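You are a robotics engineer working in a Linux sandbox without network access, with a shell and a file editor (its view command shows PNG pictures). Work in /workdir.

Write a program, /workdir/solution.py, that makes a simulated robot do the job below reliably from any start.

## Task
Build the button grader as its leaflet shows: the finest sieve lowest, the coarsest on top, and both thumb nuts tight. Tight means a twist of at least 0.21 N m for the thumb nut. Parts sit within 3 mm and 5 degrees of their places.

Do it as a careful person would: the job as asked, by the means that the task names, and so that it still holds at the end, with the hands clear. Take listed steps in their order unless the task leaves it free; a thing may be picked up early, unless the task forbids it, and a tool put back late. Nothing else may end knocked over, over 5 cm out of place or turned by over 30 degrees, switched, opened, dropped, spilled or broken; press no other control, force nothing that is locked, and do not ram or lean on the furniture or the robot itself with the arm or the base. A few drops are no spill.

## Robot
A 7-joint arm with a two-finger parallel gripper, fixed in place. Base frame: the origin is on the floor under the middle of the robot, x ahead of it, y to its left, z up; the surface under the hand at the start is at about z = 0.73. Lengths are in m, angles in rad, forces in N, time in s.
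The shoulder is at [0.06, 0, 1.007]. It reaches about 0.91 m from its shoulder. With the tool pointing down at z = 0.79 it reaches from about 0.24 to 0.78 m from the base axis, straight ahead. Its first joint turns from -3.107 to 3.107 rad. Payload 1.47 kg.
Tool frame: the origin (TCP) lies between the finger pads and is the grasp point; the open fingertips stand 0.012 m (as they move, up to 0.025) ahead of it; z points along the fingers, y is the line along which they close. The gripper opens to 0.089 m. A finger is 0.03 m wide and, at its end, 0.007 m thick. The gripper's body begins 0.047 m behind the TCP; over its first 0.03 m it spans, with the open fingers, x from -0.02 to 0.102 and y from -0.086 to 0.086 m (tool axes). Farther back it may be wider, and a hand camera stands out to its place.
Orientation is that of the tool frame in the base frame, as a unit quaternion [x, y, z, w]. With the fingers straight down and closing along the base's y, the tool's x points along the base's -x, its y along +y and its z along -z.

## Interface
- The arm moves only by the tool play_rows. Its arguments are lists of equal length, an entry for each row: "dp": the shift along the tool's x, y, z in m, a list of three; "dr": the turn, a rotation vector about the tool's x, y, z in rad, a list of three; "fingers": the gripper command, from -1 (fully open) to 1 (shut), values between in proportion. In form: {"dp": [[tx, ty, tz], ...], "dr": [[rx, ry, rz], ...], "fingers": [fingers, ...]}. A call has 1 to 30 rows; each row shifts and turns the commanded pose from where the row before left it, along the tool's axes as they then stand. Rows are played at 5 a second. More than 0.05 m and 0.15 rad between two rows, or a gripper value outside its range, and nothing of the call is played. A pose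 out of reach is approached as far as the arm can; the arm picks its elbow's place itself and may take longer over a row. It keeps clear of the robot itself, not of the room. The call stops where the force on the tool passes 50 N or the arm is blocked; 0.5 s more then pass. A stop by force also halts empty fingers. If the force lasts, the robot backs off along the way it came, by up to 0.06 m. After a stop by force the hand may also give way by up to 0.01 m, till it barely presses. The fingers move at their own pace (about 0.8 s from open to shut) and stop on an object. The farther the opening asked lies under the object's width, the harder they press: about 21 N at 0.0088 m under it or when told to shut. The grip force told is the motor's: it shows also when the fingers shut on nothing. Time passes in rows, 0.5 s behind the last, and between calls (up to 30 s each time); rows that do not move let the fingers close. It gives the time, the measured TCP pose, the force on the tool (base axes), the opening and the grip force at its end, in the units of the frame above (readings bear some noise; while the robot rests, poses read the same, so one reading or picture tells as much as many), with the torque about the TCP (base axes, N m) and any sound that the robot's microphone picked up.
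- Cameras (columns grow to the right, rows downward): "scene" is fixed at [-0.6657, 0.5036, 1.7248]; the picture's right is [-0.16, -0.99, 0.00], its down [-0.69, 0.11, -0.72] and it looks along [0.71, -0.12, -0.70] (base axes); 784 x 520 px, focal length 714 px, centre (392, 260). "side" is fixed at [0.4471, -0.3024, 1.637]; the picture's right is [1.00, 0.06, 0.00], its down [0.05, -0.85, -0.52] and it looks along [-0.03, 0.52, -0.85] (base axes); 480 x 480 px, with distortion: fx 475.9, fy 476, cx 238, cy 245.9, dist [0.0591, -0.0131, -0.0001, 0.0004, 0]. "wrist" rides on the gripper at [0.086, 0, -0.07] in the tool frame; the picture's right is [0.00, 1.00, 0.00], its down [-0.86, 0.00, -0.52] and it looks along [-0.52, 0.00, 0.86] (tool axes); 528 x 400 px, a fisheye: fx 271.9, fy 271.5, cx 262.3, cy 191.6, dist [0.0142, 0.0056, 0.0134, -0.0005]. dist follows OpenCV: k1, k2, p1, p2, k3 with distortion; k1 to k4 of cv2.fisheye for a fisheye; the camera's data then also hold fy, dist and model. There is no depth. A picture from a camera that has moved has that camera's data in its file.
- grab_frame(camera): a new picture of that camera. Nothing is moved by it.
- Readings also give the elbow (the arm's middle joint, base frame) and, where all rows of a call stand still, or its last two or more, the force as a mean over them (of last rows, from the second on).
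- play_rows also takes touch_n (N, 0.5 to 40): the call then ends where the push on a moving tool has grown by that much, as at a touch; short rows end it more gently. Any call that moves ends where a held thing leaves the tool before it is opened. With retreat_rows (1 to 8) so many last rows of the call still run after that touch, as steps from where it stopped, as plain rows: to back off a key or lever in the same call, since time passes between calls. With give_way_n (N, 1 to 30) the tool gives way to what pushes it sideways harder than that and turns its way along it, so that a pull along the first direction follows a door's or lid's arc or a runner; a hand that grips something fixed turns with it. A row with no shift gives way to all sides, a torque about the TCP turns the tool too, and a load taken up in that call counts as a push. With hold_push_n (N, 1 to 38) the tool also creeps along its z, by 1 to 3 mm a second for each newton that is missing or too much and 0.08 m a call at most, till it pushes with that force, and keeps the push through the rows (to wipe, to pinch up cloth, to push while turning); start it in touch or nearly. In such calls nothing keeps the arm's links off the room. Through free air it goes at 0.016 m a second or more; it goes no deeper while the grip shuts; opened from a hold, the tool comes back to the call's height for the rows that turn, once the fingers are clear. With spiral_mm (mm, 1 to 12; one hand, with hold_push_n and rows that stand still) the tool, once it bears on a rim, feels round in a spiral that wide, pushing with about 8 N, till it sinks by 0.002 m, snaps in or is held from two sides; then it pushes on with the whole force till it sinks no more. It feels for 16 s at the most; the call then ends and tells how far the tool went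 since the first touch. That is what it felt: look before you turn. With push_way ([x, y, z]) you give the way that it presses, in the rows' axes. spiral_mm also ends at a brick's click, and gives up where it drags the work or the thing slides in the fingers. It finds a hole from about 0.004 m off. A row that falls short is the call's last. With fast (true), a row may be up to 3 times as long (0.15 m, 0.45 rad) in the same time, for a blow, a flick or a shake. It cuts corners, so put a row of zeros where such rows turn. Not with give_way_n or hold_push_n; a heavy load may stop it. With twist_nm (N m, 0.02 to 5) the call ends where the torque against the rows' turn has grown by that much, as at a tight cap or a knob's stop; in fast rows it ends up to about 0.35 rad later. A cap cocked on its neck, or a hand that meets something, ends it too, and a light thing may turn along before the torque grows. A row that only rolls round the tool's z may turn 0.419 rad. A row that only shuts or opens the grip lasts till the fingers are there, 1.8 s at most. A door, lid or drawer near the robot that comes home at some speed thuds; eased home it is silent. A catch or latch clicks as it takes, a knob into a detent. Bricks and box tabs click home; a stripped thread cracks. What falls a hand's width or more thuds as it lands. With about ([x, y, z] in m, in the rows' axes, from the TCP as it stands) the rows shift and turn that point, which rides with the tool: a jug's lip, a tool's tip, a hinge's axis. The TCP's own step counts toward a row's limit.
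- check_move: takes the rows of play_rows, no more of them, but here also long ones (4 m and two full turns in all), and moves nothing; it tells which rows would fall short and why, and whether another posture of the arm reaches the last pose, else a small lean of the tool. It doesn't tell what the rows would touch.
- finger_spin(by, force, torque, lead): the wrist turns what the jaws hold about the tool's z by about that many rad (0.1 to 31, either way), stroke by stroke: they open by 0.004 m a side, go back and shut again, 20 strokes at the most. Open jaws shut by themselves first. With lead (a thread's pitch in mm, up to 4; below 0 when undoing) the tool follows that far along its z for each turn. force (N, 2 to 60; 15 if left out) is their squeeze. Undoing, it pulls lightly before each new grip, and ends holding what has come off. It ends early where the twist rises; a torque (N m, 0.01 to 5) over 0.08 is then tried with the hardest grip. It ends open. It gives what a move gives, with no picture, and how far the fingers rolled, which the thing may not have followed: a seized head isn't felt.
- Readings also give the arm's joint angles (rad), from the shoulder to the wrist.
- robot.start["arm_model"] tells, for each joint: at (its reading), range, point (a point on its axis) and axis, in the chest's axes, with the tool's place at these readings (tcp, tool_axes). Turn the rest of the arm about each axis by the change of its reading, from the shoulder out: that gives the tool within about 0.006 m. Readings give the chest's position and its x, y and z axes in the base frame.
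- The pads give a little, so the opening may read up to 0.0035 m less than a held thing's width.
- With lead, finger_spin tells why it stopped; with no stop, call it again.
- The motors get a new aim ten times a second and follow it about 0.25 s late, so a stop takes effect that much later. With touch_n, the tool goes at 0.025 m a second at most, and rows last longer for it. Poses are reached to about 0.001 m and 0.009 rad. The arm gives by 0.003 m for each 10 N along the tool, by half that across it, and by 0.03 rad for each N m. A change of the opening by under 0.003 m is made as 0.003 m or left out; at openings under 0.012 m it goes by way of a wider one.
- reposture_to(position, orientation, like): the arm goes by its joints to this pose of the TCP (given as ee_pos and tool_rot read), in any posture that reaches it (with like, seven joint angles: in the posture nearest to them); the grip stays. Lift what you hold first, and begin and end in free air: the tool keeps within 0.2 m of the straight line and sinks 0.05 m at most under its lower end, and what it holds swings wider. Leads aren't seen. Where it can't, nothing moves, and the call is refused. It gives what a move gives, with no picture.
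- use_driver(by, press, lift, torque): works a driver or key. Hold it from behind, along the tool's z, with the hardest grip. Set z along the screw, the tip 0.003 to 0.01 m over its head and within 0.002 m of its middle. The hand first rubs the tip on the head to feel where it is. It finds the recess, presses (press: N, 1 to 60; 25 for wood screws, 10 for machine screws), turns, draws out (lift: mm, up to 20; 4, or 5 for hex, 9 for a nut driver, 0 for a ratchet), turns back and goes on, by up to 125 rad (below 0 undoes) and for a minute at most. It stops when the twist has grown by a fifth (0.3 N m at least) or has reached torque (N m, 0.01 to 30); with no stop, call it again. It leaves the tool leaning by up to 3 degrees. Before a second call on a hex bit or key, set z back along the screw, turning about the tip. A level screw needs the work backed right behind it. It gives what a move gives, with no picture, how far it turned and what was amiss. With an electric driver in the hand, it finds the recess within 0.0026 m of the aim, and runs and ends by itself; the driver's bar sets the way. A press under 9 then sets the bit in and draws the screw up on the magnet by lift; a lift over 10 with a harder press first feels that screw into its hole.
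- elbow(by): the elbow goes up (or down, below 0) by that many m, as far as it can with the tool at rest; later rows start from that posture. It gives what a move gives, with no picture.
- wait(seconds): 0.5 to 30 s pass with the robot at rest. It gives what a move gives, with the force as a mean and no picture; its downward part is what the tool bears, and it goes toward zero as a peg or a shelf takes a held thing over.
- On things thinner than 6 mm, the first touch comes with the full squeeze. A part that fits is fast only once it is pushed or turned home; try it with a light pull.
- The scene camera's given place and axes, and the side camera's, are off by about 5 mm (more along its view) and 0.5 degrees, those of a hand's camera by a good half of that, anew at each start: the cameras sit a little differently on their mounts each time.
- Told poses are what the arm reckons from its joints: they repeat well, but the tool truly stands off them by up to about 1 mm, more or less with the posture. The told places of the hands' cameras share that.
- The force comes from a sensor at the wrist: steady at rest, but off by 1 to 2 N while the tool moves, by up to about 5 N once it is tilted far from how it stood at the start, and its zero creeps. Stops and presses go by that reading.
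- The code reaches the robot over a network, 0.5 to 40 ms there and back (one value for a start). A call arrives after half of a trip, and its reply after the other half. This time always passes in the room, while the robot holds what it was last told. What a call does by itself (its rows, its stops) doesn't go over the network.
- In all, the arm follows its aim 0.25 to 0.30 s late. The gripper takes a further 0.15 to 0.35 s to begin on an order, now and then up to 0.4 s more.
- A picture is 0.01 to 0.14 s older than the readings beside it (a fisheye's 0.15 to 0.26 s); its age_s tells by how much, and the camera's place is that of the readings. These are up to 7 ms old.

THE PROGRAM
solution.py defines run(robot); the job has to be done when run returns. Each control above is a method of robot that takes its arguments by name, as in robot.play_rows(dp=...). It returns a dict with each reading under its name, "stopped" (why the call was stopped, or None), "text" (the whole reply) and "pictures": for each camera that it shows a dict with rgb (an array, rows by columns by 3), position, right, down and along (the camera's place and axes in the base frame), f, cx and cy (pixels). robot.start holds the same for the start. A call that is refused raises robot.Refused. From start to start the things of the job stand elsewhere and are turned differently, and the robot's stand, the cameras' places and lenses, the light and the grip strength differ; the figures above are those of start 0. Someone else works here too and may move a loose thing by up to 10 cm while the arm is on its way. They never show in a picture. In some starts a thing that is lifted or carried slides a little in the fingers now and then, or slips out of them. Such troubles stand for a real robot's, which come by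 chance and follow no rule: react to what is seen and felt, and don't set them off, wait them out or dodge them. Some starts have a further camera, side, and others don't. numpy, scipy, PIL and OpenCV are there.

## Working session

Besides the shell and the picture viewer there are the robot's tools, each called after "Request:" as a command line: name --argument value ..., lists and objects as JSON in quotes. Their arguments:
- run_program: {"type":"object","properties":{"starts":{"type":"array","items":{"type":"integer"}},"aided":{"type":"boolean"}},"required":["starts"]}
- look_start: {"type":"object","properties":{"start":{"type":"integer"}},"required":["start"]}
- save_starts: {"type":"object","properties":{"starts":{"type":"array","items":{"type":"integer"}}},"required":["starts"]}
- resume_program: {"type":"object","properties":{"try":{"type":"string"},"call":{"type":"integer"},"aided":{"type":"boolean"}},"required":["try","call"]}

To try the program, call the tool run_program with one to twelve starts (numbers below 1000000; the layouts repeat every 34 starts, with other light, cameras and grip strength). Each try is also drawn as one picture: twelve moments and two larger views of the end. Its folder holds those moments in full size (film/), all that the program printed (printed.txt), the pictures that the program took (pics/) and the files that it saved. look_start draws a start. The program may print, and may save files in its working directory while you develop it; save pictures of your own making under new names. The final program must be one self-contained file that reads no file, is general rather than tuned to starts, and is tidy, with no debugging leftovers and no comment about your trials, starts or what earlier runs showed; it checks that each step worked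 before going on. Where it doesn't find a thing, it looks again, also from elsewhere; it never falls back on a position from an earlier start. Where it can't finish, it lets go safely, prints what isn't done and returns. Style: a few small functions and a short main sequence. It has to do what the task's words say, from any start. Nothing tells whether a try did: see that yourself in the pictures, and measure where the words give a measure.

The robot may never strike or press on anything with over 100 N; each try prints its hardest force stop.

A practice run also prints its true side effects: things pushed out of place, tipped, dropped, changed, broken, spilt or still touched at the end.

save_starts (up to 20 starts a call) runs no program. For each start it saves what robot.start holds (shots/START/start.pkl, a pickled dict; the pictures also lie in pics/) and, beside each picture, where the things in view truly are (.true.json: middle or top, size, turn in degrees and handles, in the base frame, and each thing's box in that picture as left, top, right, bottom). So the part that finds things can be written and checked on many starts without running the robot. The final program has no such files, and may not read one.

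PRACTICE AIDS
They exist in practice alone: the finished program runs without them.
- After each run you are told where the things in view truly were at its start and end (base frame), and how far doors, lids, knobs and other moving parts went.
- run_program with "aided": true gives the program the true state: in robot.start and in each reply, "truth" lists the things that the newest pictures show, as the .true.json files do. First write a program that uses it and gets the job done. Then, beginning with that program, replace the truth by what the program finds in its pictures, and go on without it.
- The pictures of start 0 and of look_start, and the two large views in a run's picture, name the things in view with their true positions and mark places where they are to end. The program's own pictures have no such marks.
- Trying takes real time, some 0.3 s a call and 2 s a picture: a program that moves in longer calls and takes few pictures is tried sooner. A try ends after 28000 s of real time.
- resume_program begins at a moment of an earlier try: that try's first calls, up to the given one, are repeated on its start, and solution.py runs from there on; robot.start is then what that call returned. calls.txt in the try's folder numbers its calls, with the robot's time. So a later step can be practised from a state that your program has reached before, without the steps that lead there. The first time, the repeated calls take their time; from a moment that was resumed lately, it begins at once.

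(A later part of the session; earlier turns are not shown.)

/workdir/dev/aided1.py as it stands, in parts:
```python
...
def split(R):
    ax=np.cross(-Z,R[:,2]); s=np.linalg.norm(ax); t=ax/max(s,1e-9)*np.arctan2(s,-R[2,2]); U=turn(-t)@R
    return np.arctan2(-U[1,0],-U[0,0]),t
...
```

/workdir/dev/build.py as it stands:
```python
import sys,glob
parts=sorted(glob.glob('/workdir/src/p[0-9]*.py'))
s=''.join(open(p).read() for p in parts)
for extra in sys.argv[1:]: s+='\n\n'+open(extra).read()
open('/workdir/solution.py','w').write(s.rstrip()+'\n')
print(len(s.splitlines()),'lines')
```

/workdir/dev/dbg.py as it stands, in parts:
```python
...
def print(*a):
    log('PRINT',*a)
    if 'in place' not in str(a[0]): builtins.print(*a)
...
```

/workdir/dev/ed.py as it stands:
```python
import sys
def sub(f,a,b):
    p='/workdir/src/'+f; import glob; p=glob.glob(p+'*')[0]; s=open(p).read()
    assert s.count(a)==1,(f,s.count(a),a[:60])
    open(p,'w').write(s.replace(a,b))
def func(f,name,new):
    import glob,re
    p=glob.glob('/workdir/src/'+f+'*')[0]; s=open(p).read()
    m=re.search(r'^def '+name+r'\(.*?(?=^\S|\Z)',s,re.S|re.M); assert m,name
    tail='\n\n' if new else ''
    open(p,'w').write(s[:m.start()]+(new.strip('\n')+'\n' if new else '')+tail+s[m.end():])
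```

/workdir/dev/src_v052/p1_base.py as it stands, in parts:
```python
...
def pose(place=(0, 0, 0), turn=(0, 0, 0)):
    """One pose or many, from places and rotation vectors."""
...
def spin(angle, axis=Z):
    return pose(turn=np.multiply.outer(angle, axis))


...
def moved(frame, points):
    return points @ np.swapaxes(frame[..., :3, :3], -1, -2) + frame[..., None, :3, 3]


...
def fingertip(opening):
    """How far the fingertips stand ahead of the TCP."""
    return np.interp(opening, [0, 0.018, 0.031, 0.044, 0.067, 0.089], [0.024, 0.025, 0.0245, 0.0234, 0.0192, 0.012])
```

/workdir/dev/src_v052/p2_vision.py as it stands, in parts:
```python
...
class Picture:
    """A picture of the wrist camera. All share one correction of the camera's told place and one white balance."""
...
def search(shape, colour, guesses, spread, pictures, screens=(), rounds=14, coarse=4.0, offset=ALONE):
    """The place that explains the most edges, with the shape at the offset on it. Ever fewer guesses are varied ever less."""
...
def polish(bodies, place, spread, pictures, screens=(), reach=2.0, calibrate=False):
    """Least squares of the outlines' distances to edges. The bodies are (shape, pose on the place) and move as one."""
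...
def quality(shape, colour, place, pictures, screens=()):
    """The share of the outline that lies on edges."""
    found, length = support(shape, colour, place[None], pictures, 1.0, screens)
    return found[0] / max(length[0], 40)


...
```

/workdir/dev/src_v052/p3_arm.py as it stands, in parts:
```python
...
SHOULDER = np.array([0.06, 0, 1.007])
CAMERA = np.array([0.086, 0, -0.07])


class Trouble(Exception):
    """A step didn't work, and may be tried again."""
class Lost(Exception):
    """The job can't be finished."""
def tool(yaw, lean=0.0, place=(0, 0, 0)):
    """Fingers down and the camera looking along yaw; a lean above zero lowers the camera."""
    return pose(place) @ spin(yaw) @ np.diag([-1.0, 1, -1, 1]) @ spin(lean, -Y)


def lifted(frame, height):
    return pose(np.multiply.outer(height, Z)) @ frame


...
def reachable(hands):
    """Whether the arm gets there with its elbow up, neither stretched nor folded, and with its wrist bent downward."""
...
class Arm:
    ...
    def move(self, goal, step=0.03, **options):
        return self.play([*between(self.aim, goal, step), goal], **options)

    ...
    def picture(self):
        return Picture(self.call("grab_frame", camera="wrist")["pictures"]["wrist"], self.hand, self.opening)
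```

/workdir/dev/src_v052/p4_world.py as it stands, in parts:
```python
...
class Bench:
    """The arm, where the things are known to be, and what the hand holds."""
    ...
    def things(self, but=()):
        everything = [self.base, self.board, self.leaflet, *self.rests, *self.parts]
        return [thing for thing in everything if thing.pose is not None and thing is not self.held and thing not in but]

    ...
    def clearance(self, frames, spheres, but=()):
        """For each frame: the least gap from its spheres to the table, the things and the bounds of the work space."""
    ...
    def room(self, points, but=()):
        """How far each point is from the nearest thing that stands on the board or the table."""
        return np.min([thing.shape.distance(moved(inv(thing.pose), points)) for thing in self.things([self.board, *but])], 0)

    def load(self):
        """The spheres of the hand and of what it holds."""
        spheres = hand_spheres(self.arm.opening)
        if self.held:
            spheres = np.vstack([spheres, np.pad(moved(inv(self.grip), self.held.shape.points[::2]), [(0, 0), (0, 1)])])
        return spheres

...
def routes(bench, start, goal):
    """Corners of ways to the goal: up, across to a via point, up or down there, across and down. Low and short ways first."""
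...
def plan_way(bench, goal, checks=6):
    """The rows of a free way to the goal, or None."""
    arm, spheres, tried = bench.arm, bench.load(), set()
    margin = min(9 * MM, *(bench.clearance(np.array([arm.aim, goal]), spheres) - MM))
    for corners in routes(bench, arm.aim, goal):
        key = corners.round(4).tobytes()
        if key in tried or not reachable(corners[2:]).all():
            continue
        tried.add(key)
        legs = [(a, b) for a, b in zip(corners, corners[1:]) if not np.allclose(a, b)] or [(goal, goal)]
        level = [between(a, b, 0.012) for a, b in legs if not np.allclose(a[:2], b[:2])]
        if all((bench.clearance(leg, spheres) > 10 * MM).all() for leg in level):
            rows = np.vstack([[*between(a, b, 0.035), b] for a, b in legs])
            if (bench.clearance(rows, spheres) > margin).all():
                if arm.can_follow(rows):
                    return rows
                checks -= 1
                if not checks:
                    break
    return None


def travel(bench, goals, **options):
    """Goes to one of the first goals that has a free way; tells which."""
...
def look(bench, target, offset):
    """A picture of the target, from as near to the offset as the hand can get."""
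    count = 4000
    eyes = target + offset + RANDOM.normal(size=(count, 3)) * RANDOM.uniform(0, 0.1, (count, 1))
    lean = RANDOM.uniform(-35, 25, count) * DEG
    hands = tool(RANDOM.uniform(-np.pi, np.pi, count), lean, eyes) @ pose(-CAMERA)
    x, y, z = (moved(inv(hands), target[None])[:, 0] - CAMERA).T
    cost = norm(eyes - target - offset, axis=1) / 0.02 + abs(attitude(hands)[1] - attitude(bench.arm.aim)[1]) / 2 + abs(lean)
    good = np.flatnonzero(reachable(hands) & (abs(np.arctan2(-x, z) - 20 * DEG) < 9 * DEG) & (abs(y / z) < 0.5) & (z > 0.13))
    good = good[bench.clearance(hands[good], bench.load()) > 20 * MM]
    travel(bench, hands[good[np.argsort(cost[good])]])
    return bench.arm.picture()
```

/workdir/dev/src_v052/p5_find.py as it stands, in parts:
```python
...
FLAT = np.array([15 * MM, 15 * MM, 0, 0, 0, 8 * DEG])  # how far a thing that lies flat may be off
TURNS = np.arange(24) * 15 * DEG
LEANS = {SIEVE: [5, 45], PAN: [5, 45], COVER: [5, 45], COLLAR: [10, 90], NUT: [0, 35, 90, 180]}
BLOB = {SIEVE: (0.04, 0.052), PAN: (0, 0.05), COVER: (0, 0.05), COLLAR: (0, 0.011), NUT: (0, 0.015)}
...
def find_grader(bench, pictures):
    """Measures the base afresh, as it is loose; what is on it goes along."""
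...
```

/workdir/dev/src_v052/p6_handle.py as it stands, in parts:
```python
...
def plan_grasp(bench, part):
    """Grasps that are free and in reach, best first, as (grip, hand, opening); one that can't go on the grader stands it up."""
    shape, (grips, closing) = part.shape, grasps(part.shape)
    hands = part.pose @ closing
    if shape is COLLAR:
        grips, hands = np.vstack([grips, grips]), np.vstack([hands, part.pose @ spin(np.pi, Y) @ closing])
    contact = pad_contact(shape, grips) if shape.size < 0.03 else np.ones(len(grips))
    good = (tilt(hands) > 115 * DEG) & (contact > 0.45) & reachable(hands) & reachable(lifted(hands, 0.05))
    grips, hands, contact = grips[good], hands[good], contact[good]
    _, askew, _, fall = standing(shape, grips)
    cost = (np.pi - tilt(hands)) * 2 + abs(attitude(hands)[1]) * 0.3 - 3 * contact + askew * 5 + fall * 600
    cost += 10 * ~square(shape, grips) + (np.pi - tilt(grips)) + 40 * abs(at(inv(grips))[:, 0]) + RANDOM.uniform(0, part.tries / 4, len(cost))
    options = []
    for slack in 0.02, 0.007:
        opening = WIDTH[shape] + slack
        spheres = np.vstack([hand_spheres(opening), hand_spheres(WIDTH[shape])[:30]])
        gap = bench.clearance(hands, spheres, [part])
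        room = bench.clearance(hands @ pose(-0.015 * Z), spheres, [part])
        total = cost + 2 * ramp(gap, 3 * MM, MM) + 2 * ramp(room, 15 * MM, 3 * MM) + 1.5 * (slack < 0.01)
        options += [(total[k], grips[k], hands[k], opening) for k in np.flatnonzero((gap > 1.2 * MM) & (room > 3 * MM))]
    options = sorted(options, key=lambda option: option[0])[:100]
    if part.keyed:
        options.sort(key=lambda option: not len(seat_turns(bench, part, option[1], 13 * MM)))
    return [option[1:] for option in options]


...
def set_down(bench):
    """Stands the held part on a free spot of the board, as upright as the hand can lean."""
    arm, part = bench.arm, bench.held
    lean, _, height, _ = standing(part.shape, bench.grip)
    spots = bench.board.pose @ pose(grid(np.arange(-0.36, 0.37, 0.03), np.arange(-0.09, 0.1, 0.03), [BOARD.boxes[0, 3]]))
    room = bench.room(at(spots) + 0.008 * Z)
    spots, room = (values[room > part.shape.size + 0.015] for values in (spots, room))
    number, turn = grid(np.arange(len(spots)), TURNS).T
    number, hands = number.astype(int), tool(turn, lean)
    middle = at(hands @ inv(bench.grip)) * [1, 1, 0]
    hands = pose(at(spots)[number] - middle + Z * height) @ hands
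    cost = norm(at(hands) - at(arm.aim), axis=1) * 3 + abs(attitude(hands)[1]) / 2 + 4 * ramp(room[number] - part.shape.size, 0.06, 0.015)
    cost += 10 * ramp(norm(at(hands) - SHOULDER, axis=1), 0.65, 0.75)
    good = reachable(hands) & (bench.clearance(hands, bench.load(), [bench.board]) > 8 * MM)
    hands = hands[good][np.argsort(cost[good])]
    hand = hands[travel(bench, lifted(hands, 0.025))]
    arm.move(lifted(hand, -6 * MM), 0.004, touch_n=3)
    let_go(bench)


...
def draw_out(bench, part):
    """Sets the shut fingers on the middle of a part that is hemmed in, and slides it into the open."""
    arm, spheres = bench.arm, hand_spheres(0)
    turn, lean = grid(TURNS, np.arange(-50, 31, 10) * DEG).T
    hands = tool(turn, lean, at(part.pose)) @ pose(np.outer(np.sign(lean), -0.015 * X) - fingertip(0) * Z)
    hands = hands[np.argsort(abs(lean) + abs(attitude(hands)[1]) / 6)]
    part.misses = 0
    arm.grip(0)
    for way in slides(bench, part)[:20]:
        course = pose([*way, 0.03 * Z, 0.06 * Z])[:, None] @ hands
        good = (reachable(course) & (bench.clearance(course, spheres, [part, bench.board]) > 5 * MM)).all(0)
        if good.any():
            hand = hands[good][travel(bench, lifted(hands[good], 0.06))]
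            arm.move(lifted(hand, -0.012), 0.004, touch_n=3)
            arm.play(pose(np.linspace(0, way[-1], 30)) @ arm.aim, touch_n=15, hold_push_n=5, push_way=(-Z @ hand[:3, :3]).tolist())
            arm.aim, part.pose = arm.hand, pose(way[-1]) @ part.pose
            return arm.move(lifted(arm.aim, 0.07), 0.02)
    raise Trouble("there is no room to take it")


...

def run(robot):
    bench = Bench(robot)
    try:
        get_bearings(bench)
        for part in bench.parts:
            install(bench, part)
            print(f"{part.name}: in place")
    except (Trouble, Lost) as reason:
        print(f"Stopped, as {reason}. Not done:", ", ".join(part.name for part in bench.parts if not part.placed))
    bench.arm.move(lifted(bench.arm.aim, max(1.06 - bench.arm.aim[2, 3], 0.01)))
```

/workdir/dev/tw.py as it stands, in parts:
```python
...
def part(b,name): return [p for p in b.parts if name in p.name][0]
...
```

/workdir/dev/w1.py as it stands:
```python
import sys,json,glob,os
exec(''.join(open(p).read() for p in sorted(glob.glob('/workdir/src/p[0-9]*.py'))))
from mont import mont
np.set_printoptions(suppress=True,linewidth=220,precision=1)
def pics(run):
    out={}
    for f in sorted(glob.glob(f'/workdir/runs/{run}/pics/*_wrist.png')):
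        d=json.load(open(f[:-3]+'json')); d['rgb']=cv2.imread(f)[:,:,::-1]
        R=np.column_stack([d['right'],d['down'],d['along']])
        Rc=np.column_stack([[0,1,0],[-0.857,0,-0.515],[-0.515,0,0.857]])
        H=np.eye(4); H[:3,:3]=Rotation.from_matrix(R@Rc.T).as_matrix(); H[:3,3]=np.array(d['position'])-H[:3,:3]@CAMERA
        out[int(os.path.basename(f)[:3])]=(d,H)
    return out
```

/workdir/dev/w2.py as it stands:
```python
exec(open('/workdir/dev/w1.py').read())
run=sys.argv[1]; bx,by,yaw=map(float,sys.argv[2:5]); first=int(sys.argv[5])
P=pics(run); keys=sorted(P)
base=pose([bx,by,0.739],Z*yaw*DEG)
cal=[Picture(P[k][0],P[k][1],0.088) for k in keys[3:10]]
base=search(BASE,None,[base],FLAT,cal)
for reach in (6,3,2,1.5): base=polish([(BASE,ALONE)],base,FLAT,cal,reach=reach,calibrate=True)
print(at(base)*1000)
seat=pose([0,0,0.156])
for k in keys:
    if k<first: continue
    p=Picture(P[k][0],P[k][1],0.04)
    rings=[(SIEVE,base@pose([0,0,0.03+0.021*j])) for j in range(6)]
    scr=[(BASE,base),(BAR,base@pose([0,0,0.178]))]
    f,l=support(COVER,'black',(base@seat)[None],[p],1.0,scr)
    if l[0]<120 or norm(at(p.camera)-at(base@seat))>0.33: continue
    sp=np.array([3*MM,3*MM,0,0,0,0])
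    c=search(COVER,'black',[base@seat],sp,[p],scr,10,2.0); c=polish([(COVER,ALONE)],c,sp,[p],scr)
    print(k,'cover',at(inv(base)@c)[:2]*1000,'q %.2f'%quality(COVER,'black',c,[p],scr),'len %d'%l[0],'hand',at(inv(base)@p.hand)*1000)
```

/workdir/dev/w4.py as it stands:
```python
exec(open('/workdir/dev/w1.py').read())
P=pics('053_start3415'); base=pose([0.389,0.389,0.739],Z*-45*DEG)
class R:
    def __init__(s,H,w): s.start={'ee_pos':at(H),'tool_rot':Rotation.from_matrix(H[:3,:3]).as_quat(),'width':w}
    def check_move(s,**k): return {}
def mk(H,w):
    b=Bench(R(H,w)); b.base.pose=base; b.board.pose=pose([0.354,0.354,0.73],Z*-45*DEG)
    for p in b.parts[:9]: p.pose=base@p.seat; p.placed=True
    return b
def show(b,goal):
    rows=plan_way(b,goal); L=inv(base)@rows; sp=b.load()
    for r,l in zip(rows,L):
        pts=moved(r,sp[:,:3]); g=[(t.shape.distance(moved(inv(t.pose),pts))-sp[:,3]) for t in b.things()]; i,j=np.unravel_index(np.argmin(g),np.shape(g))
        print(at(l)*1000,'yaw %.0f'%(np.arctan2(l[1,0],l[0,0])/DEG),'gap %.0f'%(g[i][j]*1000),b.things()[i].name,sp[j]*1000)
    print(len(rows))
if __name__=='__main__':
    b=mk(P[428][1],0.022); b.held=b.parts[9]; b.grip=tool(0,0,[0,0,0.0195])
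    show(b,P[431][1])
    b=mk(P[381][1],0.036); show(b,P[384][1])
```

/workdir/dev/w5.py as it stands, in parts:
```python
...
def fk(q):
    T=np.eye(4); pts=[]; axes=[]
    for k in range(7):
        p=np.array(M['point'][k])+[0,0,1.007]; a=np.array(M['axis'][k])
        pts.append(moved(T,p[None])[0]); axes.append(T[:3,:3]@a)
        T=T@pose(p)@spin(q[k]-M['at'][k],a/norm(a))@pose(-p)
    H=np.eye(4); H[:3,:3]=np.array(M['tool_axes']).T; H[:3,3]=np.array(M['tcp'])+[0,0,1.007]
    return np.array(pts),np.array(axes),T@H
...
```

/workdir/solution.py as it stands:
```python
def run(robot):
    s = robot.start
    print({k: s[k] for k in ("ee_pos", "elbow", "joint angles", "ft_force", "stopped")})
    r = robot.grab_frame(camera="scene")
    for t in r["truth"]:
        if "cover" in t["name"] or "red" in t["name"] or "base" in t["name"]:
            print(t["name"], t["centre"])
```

```bash
cd /workdir/dev; python - <<'E'
from ed import *
sub('p3','''CAMERA = np.array([0.086, 0, -0.07])
''','''CAMERA = np.array([0.086, 0, -0.07])
TURNS = np.arange(24) * 15 * DEG
WRIST = moved(spin(TURNS[::2]), np.array([[0.085, 0, -0.247], [0.115, 0, -0.34]])).reshape(-1, 3)  # wherever the elbow may be
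''')
sub('p5','''TURNS = np.arange(24) * 15 * DEG
''','')
sub('p4','''    def load(self):''','''    def wrist_room(self, hands):
        """For each pose of the hand: the least gap that the wrist and the forearm leave to the things."""
        return self.room(moved(hands, WRIST)).min(-1) - 0.048

    def reaches(self, hands):
        return reachable(hands) & (self.wrist_room(hands) > 6 * MM)

    def load(self):''')
sub('p4','''    for corners in routes(bench, arm.aim, goal):''','''    wrist_margin = min(3 * MM, bench.wrist_room(arm.aim) - MM)
    for corners in routes(bench, arm.aim, goal):''')
sub('p4','''            if (bench.clearance(rows, spheres) > margin).all():''','''            if (bench.clearance(rows, spheres) > margin).all() and (bench.wrist_room(rows) > wrist_margin).all():''')
sub('p4','''    good = good[bench.clearance(hands[good], bench.load()) > 20 * MM]''','''    good = good[(bench.clearance(hands[good], bench.load()) > 20 * MM) & (bench.wrist_room(hands[good]) > 20 * MM)]''')
sub('p6','''(contact > 0.45) & reachable(hands) & reachable(lifted(hands, 0.05))''','''(contact > 0.45) & bench.reaches(hands) & reachable(lifted(hands, 0.05))''')
sub('p6','''    good = reachable(hands) & (bench.clearance(hands, bench.load(), [bench.board]) > 8 * MM)''','''    good = bench.reaches(hands) & (bench.clearance(hands, bench.load(), [bench.board]) > 8 * MM)''')
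sub('p6','''good = (reachable(course) &''','''good = (bench.reaches(course) &''')
sub('p6','''def run(robot):''','''def lean_of_stack(bench, cover):
    """How far the cover sits off its place, in the base's axes."""
    pictures, spread = [bench.arm.picture()], np.array([4 * MM, 4 * MM, 0, 0, 0, 0])
    find_grader(bench, pictures)
    screens, home = bench.screens([cover]), bench.base.pose @ cover.seat
    found = search(COVER, cover.colour, [home], spread, pictures, screens)
    cover.pose = polish([(COVER, ALONE)], found, spread / 2, pictures, screens)
    if quality(COVER, cover.colour, cover.pose, pictures, screens) < 0.7 * CLEAR[COVER]:
        raise Trouble("the cover isn't to be seen on the stack")
    return at(inv(home) @ cover.pose)


def straighten(bench):
    """The rings have some play: where the stack has come to lean, the cover's knob is taken past the bar and centred."""
    arm, cover = bench.arm, next(part for part in bench.parts if part.shape is COVER)
    grips = cover.seat @ tool(TURNS[::12], 0, (fingertip(WIDTH[COVER]) + 5 * MM) * Z)
    for _ in range(4):
        arm.grip(WIDTH[COVER] + 0.02)
        grip = grips[travel(bench, lifted(bench.base.pose @ grips, 0.06))]
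        lean = lean_of_stack(bench, cover)
        if norm(lean) < 2 * MM:
            return
        if arm.move(bench.base.pose @ pose(lean * X) @ grip, 0.005, touch_n=6):
            arm.grip(0)
            arm.move(bench.base.pose @ grip, 0.002, touch_n=10)
    cover.placed = False
    arm.grip(WIDTH[COVER] + 0.02)
    raise Lost("the stack still leans")


def run(robot):''')
sub('p6','''            print(f"{part.name}: in place")
''','''            print(f"{part.name}: in place")
        straighten(bench)
        print("The grader is built.")
''')
sub('p6','''        print(f"Stopped, as {reason}. Not done:", ", ".join(part.name for part in bench.parts if not part.placed))''',
'''        print(f"Stopped, as {reason}. Not done:", ", ".join(part.name for part in bench.parts if not part.placed) or "the last check")''')
sub('p6','''    cover.placed = False
    arm.grip(WIDTH[COVER] + 0.02)
    raise Lost''','''    arm.grip(WIDTH[COVER] + 0.02)
    raise Lost''')
sub('p6','''or "the last check")''','''or "a straight stack")''')
E
cat > st1.py <<'E'
def run(robot):
    b = Bench(robot); b.arm.fingers = 1 - b.arm.opening / 0.0444
    b.base.pose = pose([0.3886, 0.3889, 0.739], Z * -45 * DEG); b.board.pose = pose([0.354, 0.354, 0.73], Z * -45 * DEG)
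    Picture.correction = np.array(FIX)
    for p in b.parts: p.pose, p.placed = b.base.pose @ p.seat, True
    global lean_of_stack
    old = lean_of_stack
    def lean_of_stack(bench, cover):
        r = old(bench, cover); print("lean", (r * 1000).round(1)); return r
    play = Arm.play
    def logged(self, poses, **o):
        r = play(self, poses, **o); s = self.state
        print(len(poses), o, s["stopped"], (at(inv(b.base.pose) @ self.hand) * 1000).round(1), s["ft_force"], s["width"]); return r
    Arm.play = logged
    straighten(b)
E
python - <<'E'
import sys; sys.argv=['x','053_start3415','0.389','0.389','-45','9999']
exec(open('/workdir/dev/w2.py').read())
open('/workdir/dev/st0.py','w').write('FIX=%r\n'%Picture.correction.tolist())
E
python build.py st0.py st1.py; python w4.py | tail -1
```

```text
[388.6 388.9 739. ]
1327 lines
21
```

Request:
resume_program --try "053_start3415" --call 472

```text
start 3415: the program ran to its end; ended at 1201 s after 11 calls; force stops 0; side effects: none; picture: runs/058_start3415/film.png
truly, at the start (base frame, m): catch pan middle [0.671, 0.161, 0.753], turned 128.0 degrees; blue sieve middle [0.163, 0.419, 0.753], turned 140.0 degrees; green sieve middle [0.537, 0.276, 0.753], turned -45.0 degrees; yellow sieve middle [0.18, 0.633, 0.753], turned -45.0 degrees; orange sieve middle [0.438, 0.2, 0.753], turned 46.0 degrees; red sieve middle [0.276, 0.537, 0.753], turned -45.0 degrees; sieve cover middle [0.019, 0.531, 0.753], turned -67.0 degrees; clamp bar middle [0.279, 0.279, 0.758], turned -45.0 degrees; spacer collar middle [0.711, 0.264, 0.738], turned -15.0 degrees; spacer collar middle [0.661, 0.284, 0.743], turned -109.0 degrees; thumb nut middle [0.504, 0.045, 0.749], turned -163.0 degrees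; thumb nut middle [0.653, 0.017, 0.74], turned 43.0 degrees; grader board middle [0.354, 0.354, 0.74], turned -45.0 degrees; grader base middle [0.389, 0.389, 0.846], turned -45.0 degrees
truly, at the end (base frame, m): catch pan middle [0.388, 0.388, 0.769], turned -113.0 degrees; blue sieve middle [0.389, 0.389, 0.79], turned -45.0 degrees; green sieve middle [0.39, 0.39, 0.811], turned -45.0 degrees; yellow sieve middle [0.389, 0.389, 0.832], turned -44.0 degrees; orange sieve middle [0.39, 0.39, 0.853], turned -44.0 degrees; red sieve middle [0.39, 0.39, 0.874], turned -44.0 degrees; sieve cover middle [0.389, 0.389, 0.895], turned -111.0 degrees; clamp bar middle [0.389, 0.389, 0.917], turned -45.0 degrees; spacer collar middle [0.441, 0.336, 0.932], turned 39.0 degrees; spacer collar middle [0.337, 0.442, 0.932], turned -145.0 degrees; thumb nut middle [0.337, 0.441, 0.95], turned -131.0 degrees; thumb nut middle [0.441, 0.336, 0.95], turned 105.0 degrees; grader base middle [0.389, 0.389, 0.846], turned -45.0 degrees; grader board middle [0.354, 0.354, 0.74], turned -45.0 degrees; button grader leaflet middle [0.577, 0.592, 0.863], turned -40.0 degrees
3 {} None [-7.350e+01  2.000e-01  2.858e+02] [0.1, 0.2, 0.0] 0.0515
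10 {} None [ -0.4   0.4 245.1] [0.3, 0.2, 0.1] 0.0515
lean [-0.3  5.8  0. ]
14 {'touch_n': 6} None [ -0.    0.7 185.5] [0.2, 0.3, 0.2] 0.0515
3 {} None [  0.4   0.3 186. ] [0.1, 0.8, 0.4] 0.0317
2 {'touch_n': 10} None [  0.4   0.3 186. ] [0.2, 0.6, 0.4] 0.0317
3 {} None [  0.4   0.3 186. ] [0.2, 0.3, 0.2] 0.0512
3 {} None [  0.5   0.7 245.7] [0.0, 0.0, -0.1] 0.0512
lean [0.3 0.1 0. ]
```

```bash
cd /workdir/dev; cat > w7.py <<'E'
exec(open('/workdir/dev/w4.py').read().split("if __name__")[0]); exec(open('/workdir/dev/w5.py').read().split("if __name__")[0].split('\n',1)[1])
import time
b=mk(P[428][1],0.022); H=fk([1.319, 0.902, -0.888, 1.991, 0.389, 0.291, 0.894])[2]
print('offending pose',b.wrist_room(H)*1000,b.wrist_room(lifted(H,0.025))*1000)
print('lowest over pictures',min((b.wrist_room(v[1])*1000,k) for k,v in P.items()))
t=time.time(); b.reaches(np.array([H]*21600)); print(time.time()-t)
E
python w7.py; python build.py
```

```text
offending pose -41.215192569566156 -27.32799499650031
lowest over pictures (np.float64(57.84581320240212), 69)
0.9371364116668701
1307 lines
```

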